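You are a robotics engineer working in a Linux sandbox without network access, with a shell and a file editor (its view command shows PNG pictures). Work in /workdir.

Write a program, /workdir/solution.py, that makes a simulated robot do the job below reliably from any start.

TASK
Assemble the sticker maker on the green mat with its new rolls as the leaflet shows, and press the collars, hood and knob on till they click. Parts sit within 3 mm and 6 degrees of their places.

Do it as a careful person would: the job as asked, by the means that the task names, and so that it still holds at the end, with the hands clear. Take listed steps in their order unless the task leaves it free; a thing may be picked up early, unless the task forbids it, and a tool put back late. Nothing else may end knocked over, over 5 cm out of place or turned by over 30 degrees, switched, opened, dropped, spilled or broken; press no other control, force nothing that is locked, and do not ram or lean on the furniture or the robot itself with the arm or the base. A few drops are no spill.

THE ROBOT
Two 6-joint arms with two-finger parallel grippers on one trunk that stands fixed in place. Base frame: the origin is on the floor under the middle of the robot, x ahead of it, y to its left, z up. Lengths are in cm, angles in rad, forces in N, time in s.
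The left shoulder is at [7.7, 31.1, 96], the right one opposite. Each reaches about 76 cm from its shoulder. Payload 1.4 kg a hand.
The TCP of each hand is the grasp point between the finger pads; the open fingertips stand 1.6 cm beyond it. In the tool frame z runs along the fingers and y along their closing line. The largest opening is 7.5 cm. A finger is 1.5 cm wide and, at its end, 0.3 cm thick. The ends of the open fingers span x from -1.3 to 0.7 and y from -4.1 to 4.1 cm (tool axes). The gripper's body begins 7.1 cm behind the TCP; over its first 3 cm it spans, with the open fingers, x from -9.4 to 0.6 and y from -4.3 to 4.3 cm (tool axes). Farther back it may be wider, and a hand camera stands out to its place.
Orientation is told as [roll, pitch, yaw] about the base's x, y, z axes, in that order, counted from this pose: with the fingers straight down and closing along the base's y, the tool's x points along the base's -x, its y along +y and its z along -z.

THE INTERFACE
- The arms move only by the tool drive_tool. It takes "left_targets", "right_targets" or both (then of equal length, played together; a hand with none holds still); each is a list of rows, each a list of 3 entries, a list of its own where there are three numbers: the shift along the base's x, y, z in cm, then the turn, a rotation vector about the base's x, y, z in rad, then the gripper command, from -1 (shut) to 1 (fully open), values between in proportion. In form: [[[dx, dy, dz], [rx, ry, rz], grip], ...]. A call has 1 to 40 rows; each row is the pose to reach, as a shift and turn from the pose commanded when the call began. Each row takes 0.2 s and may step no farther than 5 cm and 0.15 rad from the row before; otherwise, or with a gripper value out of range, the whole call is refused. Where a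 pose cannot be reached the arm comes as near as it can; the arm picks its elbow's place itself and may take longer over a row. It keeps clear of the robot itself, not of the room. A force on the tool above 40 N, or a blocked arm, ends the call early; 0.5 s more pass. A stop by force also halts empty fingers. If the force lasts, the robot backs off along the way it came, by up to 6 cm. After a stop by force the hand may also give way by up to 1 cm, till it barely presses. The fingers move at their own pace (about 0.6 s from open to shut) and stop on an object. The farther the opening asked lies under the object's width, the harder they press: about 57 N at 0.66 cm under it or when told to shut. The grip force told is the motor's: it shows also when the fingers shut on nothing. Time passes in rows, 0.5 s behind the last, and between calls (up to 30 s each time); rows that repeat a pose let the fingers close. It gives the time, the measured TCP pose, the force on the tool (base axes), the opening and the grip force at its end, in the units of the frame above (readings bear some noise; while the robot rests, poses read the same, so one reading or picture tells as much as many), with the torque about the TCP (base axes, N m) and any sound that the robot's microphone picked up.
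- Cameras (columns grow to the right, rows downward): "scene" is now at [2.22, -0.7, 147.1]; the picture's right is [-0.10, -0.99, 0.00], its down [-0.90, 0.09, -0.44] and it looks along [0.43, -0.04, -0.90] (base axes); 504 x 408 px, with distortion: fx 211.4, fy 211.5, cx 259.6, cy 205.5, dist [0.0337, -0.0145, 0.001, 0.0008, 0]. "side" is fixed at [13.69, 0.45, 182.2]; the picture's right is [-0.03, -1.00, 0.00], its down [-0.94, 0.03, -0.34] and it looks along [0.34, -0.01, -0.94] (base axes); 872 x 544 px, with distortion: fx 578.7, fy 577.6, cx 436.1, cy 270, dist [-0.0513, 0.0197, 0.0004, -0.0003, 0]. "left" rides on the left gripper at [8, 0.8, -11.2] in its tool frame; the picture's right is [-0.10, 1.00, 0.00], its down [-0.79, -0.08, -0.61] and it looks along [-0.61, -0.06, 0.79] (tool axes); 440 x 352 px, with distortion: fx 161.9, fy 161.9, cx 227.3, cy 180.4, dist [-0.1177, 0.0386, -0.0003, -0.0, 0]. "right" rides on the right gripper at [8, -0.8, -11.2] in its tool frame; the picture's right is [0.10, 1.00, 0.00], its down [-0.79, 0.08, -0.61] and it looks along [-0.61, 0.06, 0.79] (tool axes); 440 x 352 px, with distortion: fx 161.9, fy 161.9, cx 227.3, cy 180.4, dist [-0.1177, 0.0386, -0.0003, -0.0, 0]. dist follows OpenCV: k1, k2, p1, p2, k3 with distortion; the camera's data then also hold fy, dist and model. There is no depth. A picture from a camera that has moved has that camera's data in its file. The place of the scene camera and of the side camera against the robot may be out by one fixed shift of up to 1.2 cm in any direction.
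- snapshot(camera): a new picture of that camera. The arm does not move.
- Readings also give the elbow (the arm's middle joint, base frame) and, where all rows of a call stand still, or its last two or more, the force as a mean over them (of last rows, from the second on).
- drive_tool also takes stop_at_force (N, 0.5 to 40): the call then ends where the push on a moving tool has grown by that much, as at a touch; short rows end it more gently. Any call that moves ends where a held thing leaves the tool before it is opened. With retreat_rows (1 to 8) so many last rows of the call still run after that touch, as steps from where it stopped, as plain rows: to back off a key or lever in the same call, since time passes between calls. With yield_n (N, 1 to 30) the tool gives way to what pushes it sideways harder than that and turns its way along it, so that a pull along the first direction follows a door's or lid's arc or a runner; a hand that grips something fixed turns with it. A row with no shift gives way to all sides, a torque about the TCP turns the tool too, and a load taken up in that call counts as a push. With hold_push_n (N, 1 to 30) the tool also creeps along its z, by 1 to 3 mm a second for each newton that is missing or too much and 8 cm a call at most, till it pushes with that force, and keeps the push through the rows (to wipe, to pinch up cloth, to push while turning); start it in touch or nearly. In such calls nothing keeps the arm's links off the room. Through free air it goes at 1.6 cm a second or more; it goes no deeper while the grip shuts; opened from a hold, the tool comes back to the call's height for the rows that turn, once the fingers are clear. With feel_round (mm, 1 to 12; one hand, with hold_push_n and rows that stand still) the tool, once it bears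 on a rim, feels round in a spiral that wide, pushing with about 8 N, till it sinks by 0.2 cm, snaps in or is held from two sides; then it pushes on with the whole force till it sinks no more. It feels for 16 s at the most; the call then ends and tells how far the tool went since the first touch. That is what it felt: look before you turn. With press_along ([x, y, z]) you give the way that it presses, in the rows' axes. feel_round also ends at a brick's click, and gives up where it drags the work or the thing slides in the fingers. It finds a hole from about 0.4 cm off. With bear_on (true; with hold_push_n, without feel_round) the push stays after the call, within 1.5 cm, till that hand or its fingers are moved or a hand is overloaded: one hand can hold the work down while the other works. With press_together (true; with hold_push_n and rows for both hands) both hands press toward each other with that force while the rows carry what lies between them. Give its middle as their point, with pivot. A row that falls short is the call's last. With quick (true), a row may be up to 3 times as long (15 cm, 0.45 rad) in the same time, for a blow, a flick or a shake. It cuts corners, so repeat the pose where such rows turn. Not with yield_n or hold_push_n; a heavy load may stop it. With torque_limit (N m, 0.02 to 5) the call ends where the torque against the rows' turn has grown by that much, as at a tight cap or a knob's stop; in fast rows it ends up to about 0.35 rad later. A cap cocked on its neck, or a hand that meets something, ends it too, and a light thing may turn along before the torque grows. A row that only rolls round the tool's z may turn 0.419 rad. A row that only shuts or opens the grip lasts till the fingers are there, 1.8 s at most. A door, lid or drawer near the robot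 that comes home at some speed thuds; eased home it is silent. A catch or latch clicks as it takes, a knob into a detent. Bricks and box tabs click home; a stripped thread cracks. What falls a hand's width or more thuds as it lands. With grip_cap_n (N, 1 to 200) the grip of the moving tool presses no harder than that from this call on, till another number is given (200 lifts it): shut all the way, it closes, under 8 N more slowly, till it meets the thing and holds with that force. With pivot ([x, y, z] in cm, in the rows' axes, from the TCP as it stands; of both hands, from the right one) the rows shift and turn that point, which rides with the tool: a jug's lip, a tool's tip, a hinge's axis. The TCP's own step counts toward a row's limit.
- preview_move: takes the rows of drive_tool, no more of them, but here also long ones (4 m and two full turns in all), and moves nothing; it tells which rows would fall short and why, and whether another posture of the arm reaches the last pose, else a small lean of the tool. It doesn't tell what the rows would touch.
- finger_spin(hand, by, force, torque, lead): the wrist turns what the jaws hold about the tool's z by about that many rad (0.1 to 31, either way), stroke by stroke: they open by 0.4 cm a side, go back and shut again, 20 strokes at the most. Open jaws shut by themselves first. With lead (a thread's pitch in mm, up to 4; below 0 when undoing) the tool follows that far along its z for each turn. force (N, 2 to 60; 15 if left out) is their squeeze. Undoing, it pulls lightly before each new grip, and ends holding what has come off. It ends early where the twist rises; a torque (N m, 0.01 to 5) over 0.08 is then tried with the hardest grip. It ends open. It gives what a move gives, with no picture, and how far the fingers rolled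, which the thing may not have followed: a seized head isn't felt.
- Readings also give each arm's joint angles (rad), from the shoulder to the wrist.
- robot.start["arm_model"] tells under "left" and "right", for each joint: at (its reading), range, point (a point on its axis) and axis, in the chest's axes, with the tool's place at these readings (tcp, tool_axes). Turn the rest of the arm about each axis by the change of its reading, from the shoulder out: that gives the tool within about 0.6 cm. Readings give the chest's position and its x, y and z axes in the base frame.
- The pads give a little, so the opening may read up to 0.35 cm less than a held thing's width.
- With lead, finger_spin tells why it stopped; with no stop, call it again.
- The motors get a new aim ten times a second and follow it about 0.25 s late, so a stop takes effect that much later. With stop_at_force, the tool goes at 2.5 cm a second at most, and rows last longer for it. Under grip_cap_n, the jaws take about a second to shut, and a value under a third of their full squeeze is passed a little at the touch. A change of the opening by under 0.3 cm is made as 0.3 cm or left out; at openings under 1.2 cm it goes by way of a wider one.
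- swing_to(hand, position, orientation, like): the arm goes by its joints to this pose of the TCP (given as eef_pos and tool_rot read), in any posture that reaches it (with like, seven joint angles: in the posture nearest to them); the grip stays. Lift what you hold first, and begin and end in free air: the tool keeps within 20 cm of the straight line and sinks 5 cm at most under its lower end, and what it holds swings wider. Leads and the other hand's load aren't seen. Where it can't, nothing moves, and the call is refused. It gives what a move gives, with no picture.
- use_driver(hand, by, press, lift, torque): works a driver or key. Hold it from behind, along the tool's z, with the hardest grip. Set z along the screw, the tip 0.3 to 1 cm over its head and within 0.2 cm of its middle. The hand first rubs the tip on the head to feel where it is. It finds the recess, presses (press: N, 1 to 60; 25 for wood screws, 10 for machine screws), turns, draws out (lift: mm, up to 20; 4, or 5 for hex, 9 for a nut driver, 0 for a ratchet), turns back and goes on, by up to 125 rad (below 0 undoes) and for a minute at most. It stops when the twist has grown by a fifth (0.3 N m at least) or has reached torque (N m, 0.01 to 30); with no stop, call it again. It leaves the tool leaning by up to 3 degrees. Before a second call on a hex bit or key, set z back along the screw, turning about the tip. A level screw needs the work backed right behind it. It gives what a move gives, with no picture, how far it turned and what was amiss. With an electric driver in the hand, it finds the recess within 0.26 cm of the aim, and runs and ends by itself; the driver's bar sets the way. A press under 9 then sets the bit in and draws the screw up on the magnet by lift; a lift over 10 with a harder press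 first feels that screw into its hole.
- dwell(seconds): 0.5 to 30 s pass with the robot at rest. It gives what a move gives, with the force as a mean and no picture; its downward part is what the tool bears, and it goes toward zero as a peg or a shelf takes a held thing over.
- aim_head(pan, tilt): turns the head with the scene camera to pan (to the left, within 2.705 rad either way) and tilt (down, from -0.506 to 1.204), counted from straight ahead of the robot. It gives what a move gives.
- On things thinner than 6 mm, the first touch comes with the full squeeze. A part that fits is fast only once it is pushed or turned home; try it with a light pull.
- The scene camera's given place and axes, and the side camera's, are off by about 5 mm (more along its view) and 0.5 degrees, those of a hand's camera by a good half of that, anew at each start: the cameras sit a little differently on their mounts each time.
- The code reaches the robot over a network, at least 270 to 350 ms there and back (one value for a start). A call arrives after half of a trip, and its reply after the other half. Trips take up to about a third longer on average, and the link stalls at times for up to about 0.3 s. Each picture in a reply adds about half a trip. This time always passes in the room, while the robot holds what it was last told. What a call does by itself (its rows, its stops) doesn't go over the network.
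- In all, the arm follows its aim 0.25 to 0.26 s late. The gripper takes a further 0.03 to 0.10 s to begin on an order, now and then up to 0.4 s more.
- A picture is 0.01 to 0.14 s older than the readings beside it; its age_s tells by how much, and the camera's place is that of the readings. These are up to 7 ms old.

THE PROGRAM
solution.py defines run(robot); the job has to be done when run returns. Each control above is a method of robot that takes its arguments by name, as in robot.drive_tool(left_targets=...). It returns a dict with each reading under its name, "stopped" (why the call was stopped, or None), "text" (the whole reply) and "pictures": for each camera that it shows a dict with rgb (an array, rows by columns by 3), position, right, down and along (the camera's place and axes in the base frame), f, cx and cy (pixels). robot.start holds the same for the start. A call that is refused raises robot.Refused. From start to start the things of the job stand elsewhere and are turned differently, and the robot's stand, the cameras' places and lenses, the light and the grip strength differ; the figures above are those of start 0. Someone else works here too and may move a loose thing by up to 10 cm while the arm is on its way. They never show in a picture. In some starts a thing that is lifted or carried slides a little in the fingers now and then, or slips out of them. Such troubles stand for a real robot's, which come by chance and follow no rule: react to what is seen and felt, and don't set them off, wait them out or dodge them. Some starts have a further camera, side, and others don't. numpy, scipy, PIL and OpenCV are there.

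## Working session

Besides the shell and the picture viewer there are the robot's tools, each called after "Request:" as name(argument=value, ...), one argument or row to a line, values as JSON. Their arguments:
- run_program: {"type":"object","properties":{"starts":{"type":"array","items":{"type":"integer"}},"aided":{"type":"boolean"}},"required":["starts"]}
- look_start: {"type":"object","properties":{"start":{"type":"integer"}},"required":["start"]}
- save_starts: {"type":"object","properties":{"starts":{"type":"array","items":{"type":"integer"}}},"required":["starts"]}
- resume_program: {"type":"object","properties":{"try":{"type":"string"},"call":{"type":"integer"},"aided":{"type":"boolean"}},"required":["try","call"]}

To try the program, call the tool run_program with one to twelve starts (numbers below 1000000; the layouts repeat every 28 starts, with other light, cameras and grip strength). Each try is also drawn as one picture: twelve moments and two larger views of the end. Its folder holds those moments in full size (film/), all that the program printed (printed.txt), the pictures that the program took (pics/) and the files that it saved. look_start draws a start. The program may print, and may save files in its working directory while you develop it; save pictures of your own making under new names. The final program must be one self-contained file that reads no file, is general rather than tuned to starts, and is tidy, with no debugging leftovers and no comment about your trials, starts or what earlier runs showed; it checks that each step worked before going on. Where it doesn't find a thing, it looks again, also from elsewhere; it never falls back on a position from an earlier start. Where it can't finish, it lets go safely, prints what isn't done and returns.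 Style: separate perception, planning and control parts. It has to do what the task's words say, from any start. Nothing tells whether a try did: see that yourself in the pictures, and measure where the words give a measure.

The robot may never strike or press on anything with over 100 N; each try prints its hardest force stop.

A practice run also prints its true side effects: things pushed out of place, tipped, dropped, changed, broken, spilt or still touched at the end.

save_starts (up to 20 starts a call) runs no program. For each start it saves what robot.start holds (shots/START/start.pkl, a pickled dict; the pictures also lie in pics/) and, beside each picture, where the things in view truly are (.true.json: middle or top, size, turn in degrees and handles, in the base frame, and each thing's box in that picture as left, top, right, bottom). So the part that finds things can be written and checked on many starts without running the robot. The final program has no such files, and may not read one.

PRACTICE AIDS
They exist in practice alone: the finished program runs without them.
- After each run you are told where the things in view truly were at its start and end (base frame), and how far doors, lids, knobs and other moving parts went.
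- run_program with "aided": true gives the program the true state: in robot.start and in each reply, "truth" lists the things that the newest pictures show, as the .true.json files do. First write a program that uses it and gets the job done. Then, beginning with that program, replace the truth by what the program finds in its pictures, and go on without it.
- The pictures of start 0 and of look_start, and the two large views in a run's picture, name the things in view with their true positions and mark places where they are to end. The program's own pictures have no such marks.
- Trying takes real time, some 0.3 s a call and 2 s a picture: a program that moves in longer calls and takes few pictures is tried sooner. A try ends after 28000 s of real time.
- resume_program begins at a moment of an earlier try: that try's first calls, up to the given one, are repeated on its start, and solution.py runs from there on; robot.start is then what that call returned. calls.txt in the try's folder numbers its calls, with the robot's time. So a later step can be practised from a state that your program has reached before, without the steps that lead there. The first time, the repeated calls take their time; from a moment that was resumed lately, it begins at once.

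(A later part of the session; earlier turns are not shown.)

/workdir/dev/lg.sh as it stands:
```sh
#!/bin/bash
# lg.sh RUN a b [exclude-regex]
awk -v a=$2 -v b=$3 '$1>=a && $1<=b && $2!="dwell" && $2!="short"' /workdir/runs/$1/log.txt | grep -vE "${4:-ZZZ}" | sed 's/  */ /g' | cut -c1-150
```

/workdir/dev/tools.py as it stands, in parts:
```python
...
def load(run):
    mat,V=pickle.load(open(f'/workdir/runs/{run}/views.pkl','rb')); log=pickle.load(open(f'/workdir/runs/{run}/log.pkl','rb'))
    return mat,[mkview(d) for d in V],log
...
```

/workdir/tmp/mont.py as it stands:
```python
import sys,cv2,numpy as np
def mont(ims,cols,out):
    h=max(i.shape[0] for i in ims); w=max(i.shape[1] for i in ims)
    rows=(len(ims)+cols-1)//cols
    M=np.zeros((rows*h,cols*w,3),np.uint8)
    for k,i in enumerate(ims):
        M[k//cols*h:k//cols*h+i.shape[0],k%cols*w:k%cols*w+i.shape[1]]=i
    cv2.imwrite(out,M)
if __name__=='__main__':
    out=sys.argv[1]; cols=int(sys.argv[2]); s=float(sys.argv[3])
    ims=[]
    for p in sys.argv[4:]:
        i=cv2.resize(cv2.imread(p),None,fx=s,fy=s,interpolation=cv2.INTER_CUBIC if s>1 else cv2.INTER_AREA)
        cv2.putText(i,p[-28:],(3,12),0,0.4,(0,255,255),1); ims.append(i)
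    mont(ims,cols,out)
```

View /workdir/tmp/a.png

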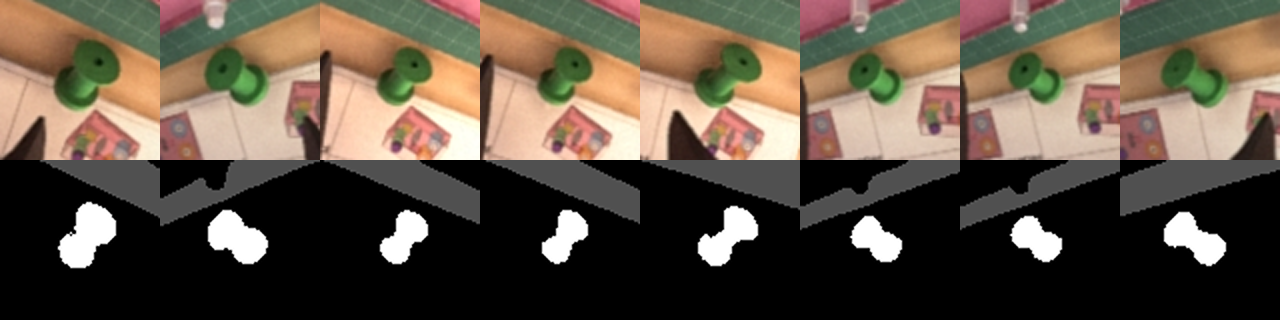

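```bash
cd /workdir/dev; for d in ../runs/024_* ../runs/039_*; do echo -n "$(basename $d) off:$(grep inhand $d/log.txt | grep -c OFFGRID) dwell:$(grep -c dwell $d/log.txt); "; done; echo; ./lg.sh 039_start18 640 664; cat ../src/20_camera.py | sed -n '/^def grid_/,$p' | head -150 | grep -n "^def " ; sed -n '/^def register_on_grid/,/^def find_mat/p' ../src/20_camera.py | head -70
```

```text
024_start0 off:4 dwell:7; 024_start10 off:0 dwell:1; 024_start12 off:0 dwell:1; 024_start13 off:0 dwell:2; 024_start14 off:0 dwell:0; 024_start15 off:0 dwell:1; 024_start3 off:0 dwell:6; 024_start6 off:3 dwell:6; 039_start17 off:0 dwell:8; 039_start18 off:2 dwell:7; 039_start25 off:2 dwell:5; 039_start26 off:0 dwell:0; 039_start4 off:0 dwell:0; 039_start9 off:0 dwell:8; 
 640 refit hood [0.0 -0.1 0.0 | -0.0 -0.0 0.0] 0.56 n230 T(-0.1 0.6 -0.0 t0/0) 
 644 refit hood [-0.1 -0.3 0.0 | 0.0 0.0 0.1] 0.50 n231 T(-0.1 0.9 -0.0 t0/0) 
 645 grasp [0.0 0.4 -0.4 | 0.1 -0.2 -0.0]
 647 held [-1.8 -0.1 0.8 | 0.0 0.0 0.0] [0.0 0.0 0.0 | 0.0 0.0 0.0] 1.36
 649 inhand w1.36 T(0.5 0.4 0.4 t2/2) 
 653 inhand w1.36 T(-0.2 0.1 0.9 t5/5) 
 653 refit base [0.2 -0.7 0.0 | 0.0 0.0 -0.1] 0.52 n750 
 658 inhand w1.36 T(0.5 -0.0 0.3 t1/0) OFFGRID
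 658 refit base [-0.5 0.1 0.0 | 0.0 0.0 0.2] 0.53 n711 OFFGRID
 664 inhand w1.36 T(2.6 -3.0 6.7 t1/1) 
 664 refit base [-0.2 -0.2 -0.0 | 0.0 -0.0 0.5] 0.25 n646 
 664 !! Note: the base is not where it was.
1:def grid_ridges(view):
24:def lock_on_grid(frame, focal, rays, planes, weight, height_doubt):
64:def cell_costs(view, frame, shifts):
77:def register_on_grid(view, doubt):
def register_on_grid(view, doubt):
    """The camera's pose from the grid, given a guess in view.frame that is off by about doubt.

    Returns the fit and by how much its grid cell beats the next best one, or None.
    """
    uv, normals, strength = grid_ridges(view)
    if len(uv) < 80:
        return None
    rays = view.rays(uv)
    planes = unit(np.cross(rays, view.rays(uv + normals[:, ::-1] * [1, -1])))
    weight = np.minimum(strength, .1) * 10
    guess = turn = view.frame[:3, :3]
    for scale in (.2, .12, .08, .06, .05, .05):
        normal = planes @ turn.T
        direction = np.eye(3)[(abs(normal[:, 1]) < abs(normal[:, 0])).astype(int)]
        miss, jac = (normal * direction).sum(1), np.cross(normal, direction)
        trust = weight / (1 + (miss / scale) ** 2) ** 2
        turn = rotation(np.linalg.solve(jac.T @ (jac * trust[:, None]) + .01 * np.eye(3), -jac.T @ (trust * miss))) @ turn
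    lever = np.array([0, 0, 12.])
    anchor = apply(view.frame, lever)
    starts = [turn, guess] + [about(axis, angle) @ turn for axis in (0, 1) for angle in (-.04, .04)]
    best, clutter = None, .2 * view.tinted[uv[:, 1].astype(int), uv[:, 0].astype(int)].mean()
    for start in starts:
        fit = lock_on_grid(pose(start, anchor - start @ lever), view.focal[0], rays, planes, weight,
                           min(.5 + 2 * doubt, 3.))
        if best is None or fit.share > best.share:
            best = fit
        if best.share > .88 - clutter:
            break
    if best.share < .7 - clutter or best.count < 70:
        return None
    off = apply(best.frame, lever)[:2] - anchor[:2]
    shifts = GRID_STEP * (np.mgrid[-2:3, -2:3].reshape(2, -1).T - np.round(off / GRID_STEP))
    costs = cell_costs(view, best.frame, shifts) + .5 * (length(off + shifts) / doubt) ** 2
    first, second = np.argsort(costs)[:2]
    return best._replace(frame=shifted(best.frame, np.r_[shifts[first], 0])), costs[second] - costs[first]
```

```bash
cd /workdir/dev; sed -n '/^def grid_ridges/,/^def cell_costs/p' ../src/20_camera.py; sed -n 35,50p tools.py; cd ../runs/039_start18; python - <<'EOF'
import pickle,numpy as np,cv2
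L=pickle.load(open('log.pkl','rb'))
ims=[L[i][2]['pictures']['right']['rgb'] for i in (653,658,664)]
cv2.imwrite('/workdir/tmp/a.png',np.hstack(ims)[...,::-1])
EOF
```

```text
def grid_ridges(view):
    """Sub-pixel points on the mat's pale lines, with each line's normal and strength."""
    smooth = cv2.medianBlur(view.rgb, 7)
    green = (mat_and_wood(smooth)[0] | view.tinted & (smooth[..., 0] < 1.35 * smooth[..., 1]) & (smooth[..., 1] < 150)) & ~view.blocked
    green = cv2.erode(green.astype(np.uint8), np.ones((5, 5), np.uint8), borderValue=0) > 0
    light = cv2.GaussianBlur(np.log(view.rgb.astype(np.float32).mean(2) + 10), (0, 0), .9)
    gx, gy = (cv2.Sobel(light, cv2.CV_32F, i, 1 - i, ksize=1) / 2 for i in (1, 0))
    xx, yy = (cv2.Sobel(light, cv2.CV_32F, i, 2 - i, ksize=1) for i in (2, 0))
    xy = cv2.Sobel(light, cv2.CV_32F, 1, 1, ksize=3) / 4
    angle = .5 * np.arctan2(cv2.GaussianBlur(-2 * xy, (0, 0), 1.5), cv2.GaussianBlur(yy - xx, (0, 0), 1.5))
    nx, ny = np.cos(angle), np.sin(angle)
    bend = xx * nx * nx + 2 * xy * nx * ny + yy * ny * ny
    offset = -(gx * nx + gy * ny) / np.minimum(bend, -1e-6)
    sharpest = (xx + yy) / 2 - np.hypot((xx - yy) / 2, xy)
    ridge = green & (bend < -.02) & (bend < .8 * sharpest) & (abs(offset) * np.maximum(abs(nx), abs(ny)) < .55)
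    rows, columns = np.nonzero(ridge)
    normals = np.c_[nx[ridge], ny[ridge]]
    return np.c_[columns, rows] + normals * offset[ridge][:, None], normals, -bend[ridge]


GridFit = namedtuple('GridFit', 'frame share count spread')


def lock_on_grid(frame, focal, rays, planes, weight, height_doubt):
    """Fits a camera pose to the grid's lines, starting with those in the thick of the view."""
    turn, eye, every = frame[:3, :3].copy(), frame[:3, 3].copy(), np.arange(len(rays))
    normal = planes @ turn.T
    along = (abs(normal[:, 1]) < abs(normal[:, 0])).astype(int)
    across = 1 - along
    out = rays @ turn.T
    usable = (out[:, 2] < -.25 * length(out)) & (abs(normal[every, along]) < .25)
    if usable.sum() < 40:
        return GridFit(frame, 0., 0, np.full(6, 9.))
    slope = out[:, :2] / np.maximum(-out[:, 2:], 1e-3)
    vote = weight * usable / (1 + (slope ** 2).sum(1))
    seed = slope[np.argmin(length(slope - np.average(slope, 0, vote)) + 1e3 * ~usable)]
    far = length(slope - seed) * eye[2]
    vote = vote * np.exp(-(far / 6) ** 2)
    heights = eye[2] + np.arange(-height_doubt, height_doubt, .1)
    waves = np.stack([np.exp(2j * np.pi / GRID_STEP * np.outer(heights, slope[across == k, k]))
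                      @ vote[across == k] for k in (0, 1)], 1)
    best = np.argmax(abs(waves).sum(1))
    eye[2] = heights[best]
    eye[:2] += wrapped(GRID_ORIGIN - np.angle(waves[best]) * GRID_STEP / (2 * np.pi) - eye[:2], GRID_STEP)
    direction, prior, total = np.eye(3)[along], np.diag([0, 0, 1., 300, 300, 300]), np.zeros(6)
    for scale, radius in ((3, 5), (2, 6), (1.5, 8), (1, 11), (1, 15), (1, 22), (.7, 40), (.5, 99), (.4, 99), (.4, 99)):
        out = rays @ turn.T
        hit = (eye - out * (eye[2] / np.minimum(out[:, 2], -1e-3))[:, None])[every, across]
        line = np.zeros(rays.shape)
        line[every, across] = hit - wrapped(hit - GRID_ORIGIN[across], GRID_STEP)
        plane = np.cross(line - eye, direction)
        size = length(plane)[:, None]
        miss = (plane / size * out).sum(1) * focal
        jac = np.c_[np.cross(out, direction), np.cross(out, plane)] / size * focal
        trust = weight * usable * (far < radius) / (1 + (miss / scale) ** 2) ** 2
        information = jac.T @ (jac * trust[:, None]) + 1e-3 * np.eye(6)
        step = np.linalg.solve(information + prior, -jac.T @ (trust * miss) - prior @ total)
        total += step
        eye, turn = eye + step[:3], rotation(step[3:]) @ turn
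    count = int(((abs(miss) < .7) & usable).sum())
    return GridFit(pose(turn, eye), count / usable.sum(), count, .3 * np.sqrt(np.diag(np.linalg.inv(information))))


def cell_costs(view, frame, shifts):
def load2(run):
    mat,V=pickle.load(open(f'/workdir/runs/{run}/views.pkl','rb')); log=pickle.load(open(f'/workdir/runs/{run}/log.pkl','rb')); out={}
    for d in V:
        v=mkview(d); v.rgb=np.ascontiguousarray(log[v.call][2]['pictures'][v.arm]['rgb'],np.uint8); v.blocked=np.unpackbits(v.blocked)[:v.height*v.width].reshape(v.height,v.width)>0; out[v.call]=v
    return mat,out,log
def tr(log,call,name,mat):
    return [(apply(inverse(mat),t['centre']),t['tilt'],t['yaw']) for t in log[call][2].get('truth') or [] if name in t['name']]
def shot(v,ctr,s=5,half=45,kinds=None):
    th=[(SHAPES[k],f) for k,f in v.things if f is not None and (kinds is None or k in kinds)]
    if v.load: th.append((SHAPES[v.load[0]],v.frame@inverse(v.mount)@v.load[1]))
    if ctr is None: ctr=(v.frame@inverse(v.mount))[:3,3]
    im=draw(v,th,ctr,s,half,.25); cv2.putText(im,str(v.call),(4,16),0,.6,(0,255,255),2); return im
```

View /workdir/tmp/a.png

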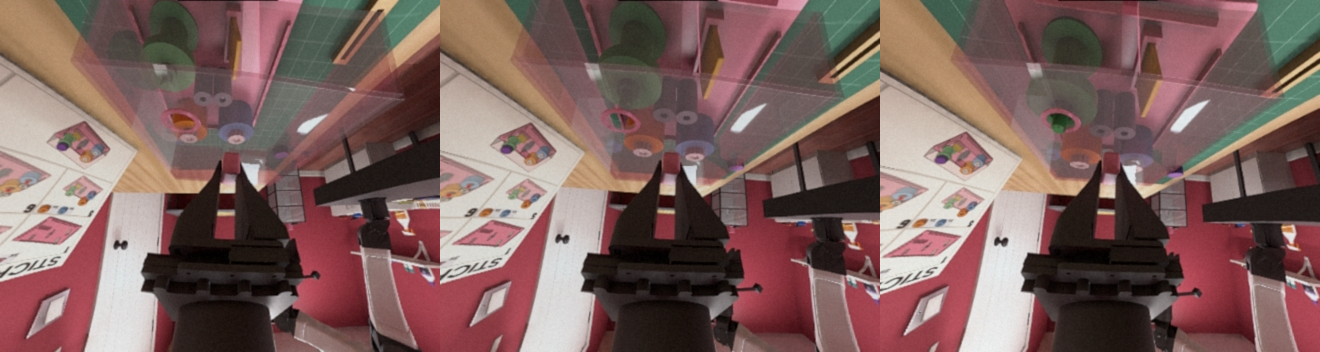

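```bash
cd /workdir; wc -l src/*.py; cat src/70_skills.py | sed -n 1,420p
```

```text
    15 src/00_head.py
   168 src/10_geometry.py
   304 src/20_camera.py
   200 src/30_shapes.py
   380 src/40_finding.py
   347 src/50_planning.py
   245 src/60_arm.py
   531 src/70_skills.py
  2190 total


# =============================================================================================
# Control: looking, picking, setting down and fitting
# =============================================================================================

# Viewpoints of the left hand as target x, y and yaw; the right hand's are mirrored.
SURVEYS = ([(-7, 27, 0), (9, 27, 0), (0, 32, 1.2), (0, 14, -1.2), (10, 6, -.4), (-8, 4, -.4), (-2, -2, -1.5)],
           [(-15, 36, .8), (2, 40, .3), (17, 34, .2), (18, 16, -.2), (17, 0, -.5), (2, 12, 0), (-15, 14, -1.2),
            (-15, -2, -1.2)])
PARKED = np.array([24., 47., 98.])
PRESS_FORCES = (7, 13, 19, 25, 31)
# Where a part is aimed in turn, from where its pin is seen, until it goes on.
AIMS = [(0, 0, 0)] * 2 + [(.1 * np.cos(2.5 * k), .1 * np.sin(2.5 * k), 0) for k in range(5)]


class Load:
    """A held part, with its pose in the tool's frame and the fingers' opening on it."""

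    def __init__(self, part, frame, hold, width):
        self.part, self.frame, self.width = part, frame, width
        self.origin, self.hold_width, self.tried = part.frame, hold.width, False

    @property
    def hold(self):
        return Hold(inverse(self.frame), self.hold_width, 0)


def between_pads(kind, held, hold):
    """The held pose with a small part's axis squared to the pads and centred between them."""
    if kind in LARGE:
        return held
    gripped = UP * apply(hold.frame, .8 * UP)[2]
    turn = turn_onto(held[:3, 2], unit(held[:3, 2] * [1, 0, 1])) @ held[:3, :3]
    return pose(turn, apply(held, gripped) * [1, 0, 1] - turn @ gripped)


class Worker:
    """Works with one hand at a time, while the other waits at its side of the table."""

    def __init__(self, robot):
        self.robot, self.scene = robot, Scene()
        self.arms = [Arm(robot, name) for name in SIDES]
        self.arm = self.load = None

    # ---- Moving about ----

    def balls(self):
        opening = max(self.arm.width, (self.arm.grip + 1) * FULL_OPENING / 2)
        balls = gripper_balls(round(opening, 1), self.arm.side)
        return np.r_[balls, part_balls(self.load.part.kind, self.load.frame)] if self.load else balls

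    def travel(self, goal):
        """Goes to a pose over the top of things, by a higher way if one falls short; tells if it got there."""
        lowest = 4. if self.load else 11.
        return any(self.arm.swing(safe_route(self.arm, goal, self.balls(), self.scene.hazards(), lowest + more))
                   for more in (0, 4, 8))

    def go_above(self, tool, least):
        if not self.travel(raised(tool, self.balls(), self.scene.obstacles(), least)):
            self.arm.shunned.append(tool)
            raise Mishap('the %s hand does not get where it should' % self.arm.name)

    def rise(self, by):
        self.arm.move(shifted(self.arm.pose, by * UP), 2.)

    def park(self):
        if self.arm:
            self.travel(self.arm.model.from_base @ pose(tool_turn(0), PARKED * [1, self.arm.side, 1]))
            self.arm = None

    def use(self, arm):
        if arm is not self.arm:
            self.park()
            self.arm = arm

    # ---- Looking ----

    def picture(self):
        held = [(self.load.part.shape, self.arm.pose @ self.load.frame)] if self.load else []
        return self.arm.look(self.scene.things() + held)

    def look(self):
        """Takes a picture, and checks the held part and the loose ones against it."""
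        view = self.picture()
        if self.load:
            self.check_load(view)
            opaque = [solid for solid in self.load.part.shape if solid is not HOOD_SHELL]
            view.blocked |= silhouette(view, [(opaque, self.tool_in(view) @ self.load.frame)])
        if view.on_grid:
            self.scene.add(view)
        return view

    def tool_in(self, view):
        return view.frame @ inverse(self.arm.mount)

    def check_grip(self):
        if self.load and self.arm.width < self.load.width - min(.4, .6 * self.load.width):
            part, self.load = self.load.part, None
            self.scene.lose(part, self.arm.pose[:3, 3])
            raise Mishap('the %s slipped out of the fingers' % part.kind)

    def check_load(self, view):
        """Follows the held part if it has slid in the fingers."""
        self.check_grip()
        slide = slide_in_hand(self.load.part.kind, self.load.frame, view, self.arm.mount, self.scene.things())
        if slide.any():
            print('The %s has slid in the fingers.' % self.load.part.kind)
            self.load.frame = shifted(self.load.frame, slide)
        self.note('inhand', slide, self.load, view)

    def note(self, *facts):
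        pass

    def look_at(self, target, yaw, far):
        tool = viewpoint(self.arm, np.asarray(target, float), yaw, far, self.balls(), self.scene.hazards())
        return self.look() if tool is not None and self.travel(tool) else None

    def survey(self, arm, targets):
        self.use(arm)
        arm.aim_opening(FULL_OPENING)
        views = [self.look_at([x, y * arm.side, 0], yaw * arm.side, 26) for x, y, yaw in targets]
        return [view for view in views if view]

    def look_around(self, point, far):
        """Pictures of a place from three directions, with the nearer hand unless one holds a part."""
        if not self.load:
            self.use(min(self.arms, key=lambda arm: reach_to(point, [arm]) - 4 * (arm is self.arm)))
            self.arm.aim_opening(FULL_OPENING)
        bearing = np.arctan2(*(point - self.arm.shoulder)[1::-1])
        for turn in (-.7, 0, .7):
            self.look_at(np.r_[point[:2], 1.], bearing + turn, far)

    def find(self, part):
        """Looks for a lost part where it last was, and then all over the table from ever new places."""
        part.searches += 1
        if part.last_seen is not None:
            self.look_around(part.last_seen, 26)
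        searches = [] if self.load else [(arm, targets) for targets in SURVEYS[::-1] for arm in self.arms]
        while not self.scene.find(part):
            if not searches:
                return False
            self.survey(*searches.pop(0))
        part.searches = 0
        return True

    def inspect(self, part):
        """A closer look at a part that leans or lies, if it has not had one there; tells whether it took it."""
        if is_upright(part.frame) or part.inspected == part.valid_from:
            return False
        part.inspected = part.valid_from
        self.look_around(apply(part.frame, middle_of(part.kind)), 17)
        if not self.scene.find(part) and part.frame is not None:
            self.scene.lose(part)
        return True

    def refit(self, part, view):
        """Brings a resting part's pose up to date from a close picture; tells how far that moved it."""
        if part.lost:
            raise Mishap('the %s has been moved' % part.kind)
        views, before = [view], part.frame
        if view.on_grid and not is_upright(before):
            earlier = [(v, v.blocked) for v in self.scene.views[part.valid_from:-1]]
            views += [v for v, _ in closest_sights(earlier, before[:3, 3], 3)]
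        is_base = part is self.scene.base
        shape, others = self.scene.outline(part), self.scene.beside(part)
        near, wide = (refined(shape, before, views, others, reaches) for reaches in ((2, 1.5, 1.5), (5, 4, 3, 2, 1.5, 1.5)))
        fit = wide if wide.support > near.support + .03 else near
        self.note('refit', part, twist_between(before, fit.frame), fit, view)
        if fit.count < (100 if is_base else 6):
            raise Mishap('the %s is not to be seen from here' % part.kind)
        if fit.support < (.27 if self.scene.faint(part) else .38) * (1 if view.on_grid else .7):
            self.scene.lose(part)
            raise Mishap('the %s is not where it was' % part.kind)
        if not is_base or fit.count > 200:
            part.frame = fit.frame
        return length(part.frame[:3, 3] - before[:3, 3])

    # ---- Handling ----

    def pick(self, part, leg):
        arm, hold = leg.arm, leg.hold
        self.use(arm)
        spin = inverse(part.frame) @ leg.take
        arm.aim_opening(hold.width + 2 * FINGER_GAP)
        self.go_above(leg.take @ hold.frame, 3.5)
        if self.refit(part, self.look()) > 1:
            raise Mishap('the %s has shifted' % part.kind)
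        arm.move(shifted(part.frame @ spin @ hold.frame, 2.5 * UP), 2.)
        self.refit(part, self.look())
        arm.settle(shifted(part.frame @ spin @ hold.frame, 1.2 * UP), .15, 2)
        arm.settle(part.frame @ spin @ hold.frame, .12, 3)
        for _ in range(3):
            self.refit(part, self.look())
            seen = arm.settle(part.frame @ spin @ hold.frame, .15, 0)
            left = arm.settle(part.frame @ spin @ hold.frame, .15, 2)
            if max(seen, left) < .25:
                break
        self.note('grasp', twist_between(arm.pose, part.frame @ spin @ hold.frame))
        if left > .3:
            raise Mishap('the hand does not get to the %s' % part.kind)
        arm.set_opening(0)
        if not max(hold.width - .55, .03) < arm.width < hold.width + .3:
            self.scene.lose(part)
            raise Mishap('the fingers did not shut on the %s' % part.kind)
        view = self.picture()
        rest = refined(self.scene.outline(part), part.frame, [view], self.scene.things(part)).frame
        held = between_pads(part.kind, inverse(self.tool_in(view)) @ rest @ spin, hold)
        self.note('held', twist_between(inverse(hold.frame), held), twist_between(inverse(self.tool_in(view)) @ rest @ spin, held), arm.width)
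        self.load = Load(part, held, hold, arm.width)
        part.frame, part.held = None, True
        self.rise(2.5)
        self.look()

    def tool_for(self, frame, height=0.):
        """The tool's pose that has the held part by this height above a pose."""
        return shifted(frame, height * UP) @ inverse(self.load.frame)

    def let_go(self):
        width, self.load = self.load.hold_width, None
        self.arm.set_opening(width + 2 * FINGER_GAP)
        self.rise(5.)

    def put_down(self, frame):
        part, arm = self.load.part, self.arm
        self.go_above(self.tool_for(frame), 1.5)
        self.look()
        arm.settle(self.tool_for(frame, .7), .15, 3)
        self.look()
        arm.settle(self.tool_for(frame, .35), .15, 2)
        arm.move(self.tool_for(frame, -.15), .2)
        rest = arm.pose @ self.load.frame
        axis = UP if tilt_of(frame) < 1 else unit(rest[:3, 2] * [1, 1, 0])
        turn = turn_onto(rest[:3, 2], axis) @ rest[:3, :3] if part.kind in ROUND else frame[:3, :3]
        spot = apply(rest, middle_of(part.kind) * (tilt_of(frame) > 1))[:2]
        self.scene.set_down(part, rested(part.kind, turn[None], spot[None], [])[0])
        self.let_go()
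        self.refit(part, self.look())

    def offset_from(self, frame):
        """How far the held part lies beside a pose, and how high above it."""
        offset = (self.arm.pose @ self.load.frame)[:3, 3] - frame[:3, 3]
        return length(offset[:2]), offset[2]

    def sink_to(self, frame, height):
        self.arm.steer(self.tool_for(frame), max(self.offset_from(frame)[1] - height, 0))

    def press(self, forces, clicks=np.inf):
        """Pushes down ever harder, until there are more clicks than these, and eases off."""
        arm, lead = self.arm, np.zeros(6)
        point = (arm.pose @ self.load.frame)[:3, 3]
        for goal in [arm.lead_for(force, point) for force in forces]:
            lead = goal * arm.lean(goal - lead)
            self.note('press', arm.clicks)
            if arm.clicks > clicks:
                break
        arm.lean(-lead)

    def feel_on(self, step, aim):
        """Slides the held part over the tip of its pin till it sinks; tells whether it has.

        The joints have play, so only a picture at the touch tells where the part is.
        """
        base, pressed = self.scene.base, False
        for _ in range(7):
            self.refit(base, self.look())
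            beside, height = self.offset_from(base.frame @ aim)
            self.note('touch', twist_between(base.frame @ aim, self.arm.pose @ self.load.frame))
            if height < step.entry - .25:
                return beside < .3
            pressed = beside < .12 and height < step.entry + .2 and not pressed
            if pressed:
                self.press([4])
            else:
                self.arm.steer(self.tool_for(base.frame @ aim), np.clip(height - step.entry + .1, .1, .3), 1.)
        return False

    def thread(self, step, seat):
        """Gets the held part's bore over its pin; the seat is given in the base's frame."""
        base = self.scene.base
        for aside in AIMS:
            if self.arm.settle(self.tool_for(base.frame @ seat, step.clear + 1.1), .15, 3) > .7:
                raise Mishap('the hand does not get to the place of the %s' % step.kind)
            self.refit(base, self.look())
            aim = shifted(seat, aside)
            for height in (step.clear + .65, step.clear + .25, step.entry - .4):
                self.sink_to(base.frame @ aim, height)
            if self.feel_on(step, aim):
                return
            self.rise(1.5 + step.clear - step.entry)
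        raise Mishap('the %s does not go onto its place' % step.kind)

    def lower_onto(self, step, seat):
        for height in np.linspace(self.offset_from(seat)[1], 0, int(step.entry / 1.3) + 2)[1:]:
            self.sink_to(seat, height)
        self.note('lowered', twist_between(seat, self.arm.pose @ self.load.frame))

    def leave_on(self, step):
        self.load.part.seat, self.load.part.held = step.seat, False
        self.let_go()

    def click_home(self, step, seat):
        """Presses a threaded part until its click is heard; tells whether it was."""
        clicks = self.arm.clicks
        for _ in range(3):
            self.lower_onto(step, seat)
            self.press(PRESS_FORCES, clicks)
            self.note('pressed', twist_between(seat, self.arm.pose @ self.load.frame))
            if self.arm.clicks > clicks:
                self.leave_on(step)
                return True
            self.look()
        return False

    def slide_home(self, step, seat):
        """Takes a threaded part down and lets go; tells whether it is seen to sit."""
        arm, load = self.arm, self.load
        for force in (3, 7, 11):
            self.lower_onto(step, seat)
            if self.offset_from(seat)[1] > .15:
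                self.press([force])
            self.note('pressed', twist_between(seat, self.arm.pose @ self.load.frame))
            self.leave_on(step)
            gap = self.gap_under(load.part, self.look())
            if gap < .25:
                return True
            arm.settle(shifted(seat, gap * UP) @ inverse(load.frame), .12, 4)
            arm.set_opening(0)
            self.load, load.part.seat, load.part.held = load, None, True
            self.check_grip()
        return False

    def fit(self, step, seat):
        """Puts the held part on its seat, which is given in the base's frame."""
        base = self.scene.base
        self.go_above(self.tool_for(base.frame @ seat), step.clear + 1.5)
        if self.refit(base, self.look()) > 1:
            raise Mishap('the base has shifted')
        self.load.tried = True
        self.thread(step, seat)
        if not (self.click_home if step.clicks else self.slide_home)(step, base.frame @ seat):
            raise Mishap('the %s does not go home' % step.kind)

    def gap_under(self, part, view):
        """How high a part is seen to stand above its seat."""
        seat = self.scene.frame_of(part)
        others = [thing for thing in self.scene.things(part) if thing[0] is not SHAPES['hood']]
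        fits = [fit_edges(part.shape, shifted(seat, gap * UP), [view], [.07, .07, .3, .02, .02, .02], others, (4, 3, 2, 1.5, 1.5))
                for gap in (0, .6, 1.2, 1.8, 2.4, 3.)]
        fit = max(fits, key=lambda fit: fit.support + .1 * (fit is fits[0]))
        self.note('seated', part, twist_between(seat, fit.frame), fit, view, [round(f.support, 2) for f in fits])
        if fit.support < .25:
            self.scene.lose(part)
            raise Mishap('the %s does not sit in its place' % part.kind)
        return fit.frame[2, 3] - seat[2, 3]

    def set_aside(self):
        """Puts the held part down on a free spot of the mat, at worst just as it hangs in the fingers."""
        part, here = self.load.part, self.arm.pose @ self.load.frame
        frames, costs = relay_poses(self.scene, part, here[:3, 3], False)
        choices = [lookalikes(part.kind, frame) for frame in [self.load.origin, *frames]]
        costs = np.repeat([3., *costs], [len(choice) for choice in choices])
        frame = plan_held(self.scene, part, np.concatenate(choices), self.arm, self.load.hold, costs)
        if frame is None:
            turns = about(2, np.radians([0, -30, 30])) @ here[:3, :3]
            frames, costs = free_poses(part.kind, turns, self.scene.things() + self.scene.furniture, 20, 4., here[:3, 3])
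            frame = plan_held(self.scene, part, frames, self.arm, self.load.hold, costs) if len(frames) else None
        self.put_down(self.load.origin if frame is None else frame)

    def recover(self):
        """Gets the hand clear after a mishap, with the part still in it if it has not slipped out."""
        if self.arm is None:
            return
        self.arm.shunned.append(self.arm.pose)
        for _ in range(3):
            try:
                self.check_grip()
                if not self.load and self.arm.grip < -.99:
                    self.arm.set_opening(max(self.arm.width, 1.) + 2 * FINGER_GAP)
                self.arm.move(raised(self.arm.pose, self.balls(), self.scene.obstacles(), 1.), 2.)
                return
            except Mishap as mishap:
                print('Note: %s.' % mishap)


# =============================================================================================
# Control: the job
# =============================================================================================

class Assembler(Worker):

    def find_table(self):
        """Parks the hands, finds the mat and surveys what lies on and around it."""
        for arm in self.arms:
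            arm.swing([pose(tool_turn(0), PARKED * [1, arm.side, 1])])
        for aim in (None, (0, 1.1), (.3, 1.), (-.3, 1.)):
            if aim:
                self.robot.aim_head(pan=aim[0], tilt=aim[1])
            mat, greenness = find_mat(View(self.robot.snapshot(camera='scene')['pictures']['scene']))
            if greenness > .35:
                break
        else:
            raise Impasse('the green mat is not to be seen')
        self.scene = Scene()
        self.scene.furniture.append(([TRUNK], inverse(mat)))
        for arm in self.arms:
            arm.model = ArmModel(arm.side, mat)
        for arm in self.arms:
            views = self.survey(arm, SURVEYS[0])
            arm.mount = fit_mount(arm.told_mount, views, arm.width)[0]
        leaflet = find_leaflet(self.scene.views)
        self.scene.furniture += [leaflet] if leaflet else []
        for part in self.scene.parts:
            self.scene.find(part)
        return True

    def find_lost(self, needed):
        """Looks for the lost parts. The job can go on without those that it does not need yet."""
        for part in self.scene.parts:
            if part.lost and not part.searches:
```

```bash
cd /workdir; cat src/70_skills.py | sed -n 420,900p
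```

```text
            if part.lost and not part.searches:
                self.find(part)
        for kind in ('base', needed):
            parts = [part for part in self.scene.parts if part.kind == kind and part.seat is None]
            while all(part.lost for part in parts) and not self.find(parts[0]):
                if self.load:
                    self.set_aside()
                elif parts[0].searches > 2:
                    raise Impasse('the %s is not to be found' % kind)

    def seat_base(self):
        """Moves the bare base if it is badly placed."""
        self.find_lost('base')
        if self.load:
            self.set_aside()
            return False
        goals, costs = base_goals(self.scene, self.arms)
        leg = plan_leg(self.scene, self.scene.base, goals, self.arms, costs) if len(goals) else None
        if leg:
            self.note('leg', self.scene.base, leg)
            self.pick(self.scene.base, leg)
            self.put_down(leg.put)
        return True

    def stand_up(self, step):
        """Brings a round part that leans or lies one carry nearer to standing; tells whether none is left.

        The way to a far part is open only while the base is bare.
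        """
        self.find_lost('base')
        if self.load:
            self.set_aside()
            return False
        for part in self.scene.loose(step.kind):
            if part.kind in ROUND and not is_upright(part.frame):
                if self.inspect(part):
                    return False
                leg = plan_leg(self.scene, part, self.scene.goals(step), self.arms)
                if leg:
                    self.note('leg', part, leg)
                    self.pick(part, leg)
                    self.put_down(leg.put)
                    return False
        return True

    def advance(self, step):
        """One carry toward a step; tells whether that has done it."""
        scene = self.scene
        if scene.fitted(step):
            return True
        self.find_lost(step.kind)
        if self.load:
            put = None if self.load.tried else plan_held(scene, self.load.part, scene.goals(step), self.arm, self.load.hold)
            if put is None:
                self.set_aside()
                return False
        else:
            if any(self.inspect(part) for part in scene.loose(step.kind)):
                return False
            legs = [(plan_leg(scene, part, scene.goals(step), self.arms), part) for part in scene.loose(step.kind)]
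            if not any(leg for leg, _ in legs):
                raise Impasse('there is no way to take the %s to its place' % step.kind)
            leg, part = min([pair for pair in legs if pair[0]], key=lambda pair: pair[0].cost)
            self.note('leg', part, leg)
            seat = inverse(scene.base.frame) @ leg.put
            self.pick(part, leg)
            if not leg.last:
                self.put_down(leg.put)
                return False
            if scene.base.lost:
                raise Mishap('the base has been moved')
            put = scene.base.frame @ seat
        self.fit(step, inverse(scene.base.frame) @ put)
        return True

    def persist(self, action, *arguments):
        """Repeats an action until it is done, getting over mishaps."""
        for _ in range(14):
            try:
                if action(*arguments):
                    return
            except Mishap as mishap:
                print('Note: %s.' % mishap)
                self.recover()
        raise Impasse('too much went amiss')

    def assemble(self):
        self.persist(self.find_table)
        self.persist(self.seat_base)
        for step in STEPS:
            self.persist(self.stand_up, step)
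        self.persist(self.seat_base)
        for step in STEPS:
            self.persist(self.advance, step)

    def withdraw(self):
        """Sets down what the hand may still hold, and takes the hand clear."""
        if self.load:
            self.set_aside()
        self.park()
        return True


def run(robot):
    assembler = Assembler(robot)
    for stage in (assembler.assemble, lambda: assembler.persist(assembler.withdraw)):
        try:
            stage()
        except Impasse as impasse:
            print('Cannot go on: %s.' % impasse)
    undone = [step.kind for step in STEPS if not assembler.scene.fitted(step)]
    print('Not fitted: %s.' % ', '.join(undone) if undone else 'The sticker maker is assembled.')
```

```bash
cd /workdir; cat src/60_arm.py
```

```text
# =============================================================================================
# Control: one arm
# =============================================================================================

ROW_SHIFT, ROW_TURN, MOST_ROWS = 4.5, .135, 38
CORRECTION = .7  # the arm tends to overshoot in small moves
JOINT_STIFFNESS = 100 * np.array([80., 80., 80., 10., 10., 10.])  # N cm per rad


class Mishap(Exception):
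    """Something did not go as planned."""


class Stopped(Mishap):
    """A move was ended early by a force or a blocked arm."""


class Impasse(Exception):
    """There is no way to go on with the job."""


class ArmModel:
    """Learns from the grid how the hand's true pose differs from the pose that is read.

    The state holds joint offsets, sag under gravity, offsets of the tool and of the robot's
    base, and a remainder that fades as the arm moves on.
    """

    LOCAL = np.array([.08] * 3 + [.003] * 3)
    SPREAD = np.r_[[.03] * 6, [3e-4] * 4, [.2] * 3, [.004] * 3, [1.3] * 3, [.01, .01, .015], LOCAL]

    def __init__(self, side, mat):
        self.side, self.from_base = side, inverse(mat)
        self.state, self.covariance = np.zeros(len(self.SPREAD)), np.diag(self.SPREAD ** 2)
        self.last = None

    def nearness(self, read):
        if self.last is None:
            return 0.
        moved = twist_between(self.last, read)
        return np.exp(-(length(moved[:3]) / 15) ** 2 - (length(moved[3:]) / .6) ** 2)

    def features(self, read):
        jac = jacobian(joints_for(read, self.side), self.side)
        jac = np.kron(np.eye(2), self.from_base[:3, :3]) @ jac
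        nominal = self.from_base @ read
        world = np.eye(6)
        world[:3, 3:] = np.cross(np.eye(3), nominal[:3, 3]).T
        return np.c_[jac, jac[:, 1:5] * jac[2, 1:5], np.kron(np.eye(2), nominal[:3, :3]), world,
                     np.eye(6) * self.nearness(read)]

    def true_pose(self, read):
        return twisted(self.from_base @ read, self.features(read) @ self.state)

    def read_pose(self, true):
        read = inverse(self.from_base) @ true
        for _ in range(3):
            read = inverse(self.from_base) @ twisted(self.from_base @ read, twist_between(self.true_pose(read), true))
        return read

    def joints(self, true):
        """Roughly the joint readings for a true pose or a stack of them."""
        offset = pose(rotation(self.state[19:22]), self.state[16:19])
        return joints_for(inverse(offset @ self.from_base) @ true, self.side) - self.state[:6]

    def margin(self, true):
        """The joints' room at a true pose or a stack, both as they are read and as the links stand."""
        q = self.joints(true)
        links = pose(self.from_base[:3, :3].T @ true[..., :3, :3], forward(q, self.side)[..., :3, 3])
        return np.minimum(joint_margin(q), joint_margin(joints_for(links, self.side)))

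    def rough_pose(self, q):
        offset = pose(rotation(self.state[19:22]), self.state[16:19])
        return offset @ self.from_base @ forward(q + self.state[:6], self.side)

    def doubt(self, read):
        rows = self.features(read)[:2]
        return np.sqrt(np.diag(rows @ self.covariance @ rows.T).max() + .2 ** 2)

    def learn(self, read, true, spread):
        fade = np.r_[np.ones(len(self.state) - 6), np.full(6, self.nearness(read))]
        self.state *= fade
        self.covariance *= np.outer(fade, fade)
        self.covariance[-6:, -6:] += np.diag(self.LOCAL ** 2 * (1.3 - fade[-1] ** 2))
        self.last = read
        rows = self.features(read)
        surprise = twist_between(self.from_base @ read, true) - rows @ self.state
        expected = np.diag(rows @ self.covariance @ rows.T) + spread ** 2
        self.covariance[-6:, -6:] += np.diag(np.maximum(surprise ** 2 - 9 * expected, 0))
        gain = self.covariance @ rows.T @ np.linalg.inv(rows @ self.covariance @ rows.T + np.diag(spread ** 2))
        self.state += gain @ surprise
        self.covariance -= gain @ rows @ self.covariance


class Arm:
    """Moves one hand to poses given in the mat's frame and takes its pictures."""

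    def __init__(self, robot, name):
        self.robot, self.name, self.side = robot, name, SIDES[name]
        self.grip, self.clicks, self.mat_colour = 1., 0, None
        self.shunned = []  # poses at which something has gone amiss
        self.take(robot.start)
        view = View(robot.start['pictures'][name])
        self.told_mount = inverse(self.read) @ view.told
        self.mount = fit_mount(self.told_mount, [view], self.width)[0]
        self.model = ArmModel(self.side, np.eye(4))

    def take(self, reply):
        turn = Rotation.from_euler('xyz', reply[self.name + '_tool_rot']).as_matrix()
        self.read = pose(turn @ FINGERS_DOWN, reply[self.name + '_eef_pos'])
        self.width = reply[self.name + '_grip_width']
        self.clicks += sum(line.startswith('heard') and ('snap' in line or 'click' in line)
                           for line in reply.get('text', '').splitlines())

    @property
    def pose(self):
        return self.model.true_pose(self.read)

    @property
    def shoulder(self):
        return apply(self.model.from_base, shoulder(self.side))

    def drive(self, twists):
        """Plays shifts and turns, given along the base's axes from the commanded pose."""
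        rows = [[list(map(float, t[:3])), list(map(float, t[3:])), self.grip] for t in twists]
        try:
            reply = self.robot.drive_tool(**{self.name + '_targets': rows})
        except self.robot.Refused as refusal:
            raise Mishap('a move was refused (%s)' % refusal)
        self.take(reply)
        if reply['stopped']:
            raise Stopped('the %s hand was stopped (%s)' % (self.name, reply['stopped']))

    def follow(self, reads):
        """Goes through read poses that lie close to one another; tells whether it got to their end."""
        start = self.read
        while len(reads):
            twists = []
            for read in reads[:MOST_ROWS]:
                twists.append(twist_between(start, read))
                if length(twists[-1][3:]) > 2.6:
                    break
            self.drive(twists)
            start, reads = reads[len(twists) - 1], reads[len(twists):]
            if length(start[:3, 3] - self.read[:3, 3]) > 3:
                return False
        return True

    def way_to(self, goal):
        return twist_between(self.read, self.model.read_pose(goal))

    def shift(self, twist, step, rests=2):
        """A straight move, with rows at its end in which the arm comes to rest."""
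        count = int(max(length(twist[:3]) / step, length(twist[3:]) / ROW_TURN)) + 1
        self.follow([twisted(self.read, twist * min((k + 1) / count, 1)) for k in range(count + rests)])

    def move(self, goal, step=2.):
        self.shift(self.way_to(goal), step)

    def steer(self, goal, down, share=CORRECTION):
        """Goes down by so much, and makes up for a share of what the hand lies beside the goal."""
        twist = share * self.way_to(goal)
        twist[2] = -down
        self.shift(twist, max(length(twist[:3]) / 3.5, .01) if down < .35 else .3)

    def lean(self, twist):
        """Changes the command of a hand that bears on something; tells whether the push still stands."""
        count = int(max(length(twist[:3]) / ROW_SHIFT, length(twist[3:]) / ROW_TURN, 2)) + 1
        try:
            self.drive(np.outer(np.minimum(np.arange(1, count + 2) / count, 1), twist))
        except Stopped:
            return False
        return True

    def settle(self, goal, within, tries):
        """Corrects the pose, as the soft joints come to rest beside their aim. Tells what is left."""
        for left in range(tries, -1, -1):
            twist = twist_between(self.pose, goal)
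            off = max(length(twist[:2]), .5 * abs(twist[2]), 7 * length(twist[3:]))
            if off < within or not left:
                return off
            self.shift(self.way_to(goal) * (1 if off > .3 else CORRECTION), .8)

    def swing(self, goals):
        """A move by the joints through several poses, easing in and out lest the arm ring."""
        joints = [joints_for(self.read, self.side)]
        joints += [within_limits(joints_for(self.model.read_pose(goal), self.side)) for goal in goals]
        rows, shares = [self.read], np.linspace(0, 1, 101)
        for start, goal in zip(joints[:-1], joints[1:]):
            fine = forward(start + np.outer(shares, goal - start), self.side)
            steps = np.maximum(length(np.diff(fine[:, :3, 3], axis=0)) / ROW_SHIFT,
                               length(rotvec(fine[1:, :3, :3] @ inverse(fine[:-1])[:, :3, :3])) / ROW_TURN)
            way = np.r_[0, np.cumsum(steps)]
            if way[-1] > .02:
                time = np.linspace(0, 1, int(way[-1] * 1.5) + 4)[1:]
                gone = np.interp(way[-1] * time ** 2 * (3 - 2 * time), way, shares)
                rows += list(forward(start + np.outer(gone, goal - start), self.side))
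        return self.follow(rows[1:] + rows[-1:] * 2)

    def lead_for(self, force, point):
        """How far the command must lead the hand to push straight down at a point, as the joints give."""
        q = joints_for(self.read, self.side)
        jac = jacobian(q, self.side).T
        arm = self.model.from_base[:3, :3].T @ (point - self.pose[:3, 3])
        torques = -force * (jac[:, :3] + np.cross(jac[:, 3:], arm))[:, 2]
        return twist_between(self.read, forward(within_limits(q + torques / JOINT_STIFFNESS), self.side))

    def aim_opening(self, opening):
        """The fingers go to this opening with the next move."""
        self.grip = float(np.clip(2 * opening / FULL_OPENING - 1, -1, 1))

    def set_opening(self, opening):
        self.aim_opening(opening)
        self.drive([np.zeros(6)])

    def snapshot(self, doubt, things):
        """A picture with the camera's expected pose, and the pose that the grid gives, or None."""
        view = View(self.robot.snapshot(camera=self.name)['pictures'][self.name])
        self.read = view.told @ inverse(self.told_mount)
        view.block_hand(self.mount, self.width)
        view.block_trunk()
        view.frame = self.pose @ self.mount
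        view.taken = silhouette(view, things)
        view.tinted = view.taken & ~silhouette(view, [([s for s in shape if s is not HOOD_SHELL], at) for shape, at in things])
        fit, lead = register_on_grid(view, doubt) or (None, 0)
        sure = lead > 4 and length(twist_between(view.frame, fit.frame)[3:]) < .03 + .1 * doubt
        return view, fit if sure else None

    def look(self, things):
        """A picture, placed by the grid if it can be. One that surprises is taken again after a rest."""
        doubt = self.model.doubt(self.read)
        view, fit = self.snapshot(doubt, things)
        if not fit or length((fit.frame @ inverse(self.mount) - self.pose)[:3, 3]) > 2.2 * doubt:
            self.take(self.robot.dwell(seconds=1.))
            view, fit = self.snapshot(max(doubt, .4), things)
        if fit:
            spread = np.repeat([.02 + length(fit.spread[:3]), .001 + length(fit.spread[3:])], 3)
            self.model.learn(self.read, fit.frame @ inverse(self.mount), spread)
            view.frame, view.on_grid = fit.frame, True
        green = mat_and_wood(cv2.medianBlur(view.rgb, 3))[0] & ~view.blocked
        if green.sum() > 1500 or self.mat_colour is None:
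            self.mat_colour = np.median(view.rgb[green], 0) if green.any() else np.array([90., 125, 100])
        view.labels = colour_labels(view, self.mat_colour)
        return view
```

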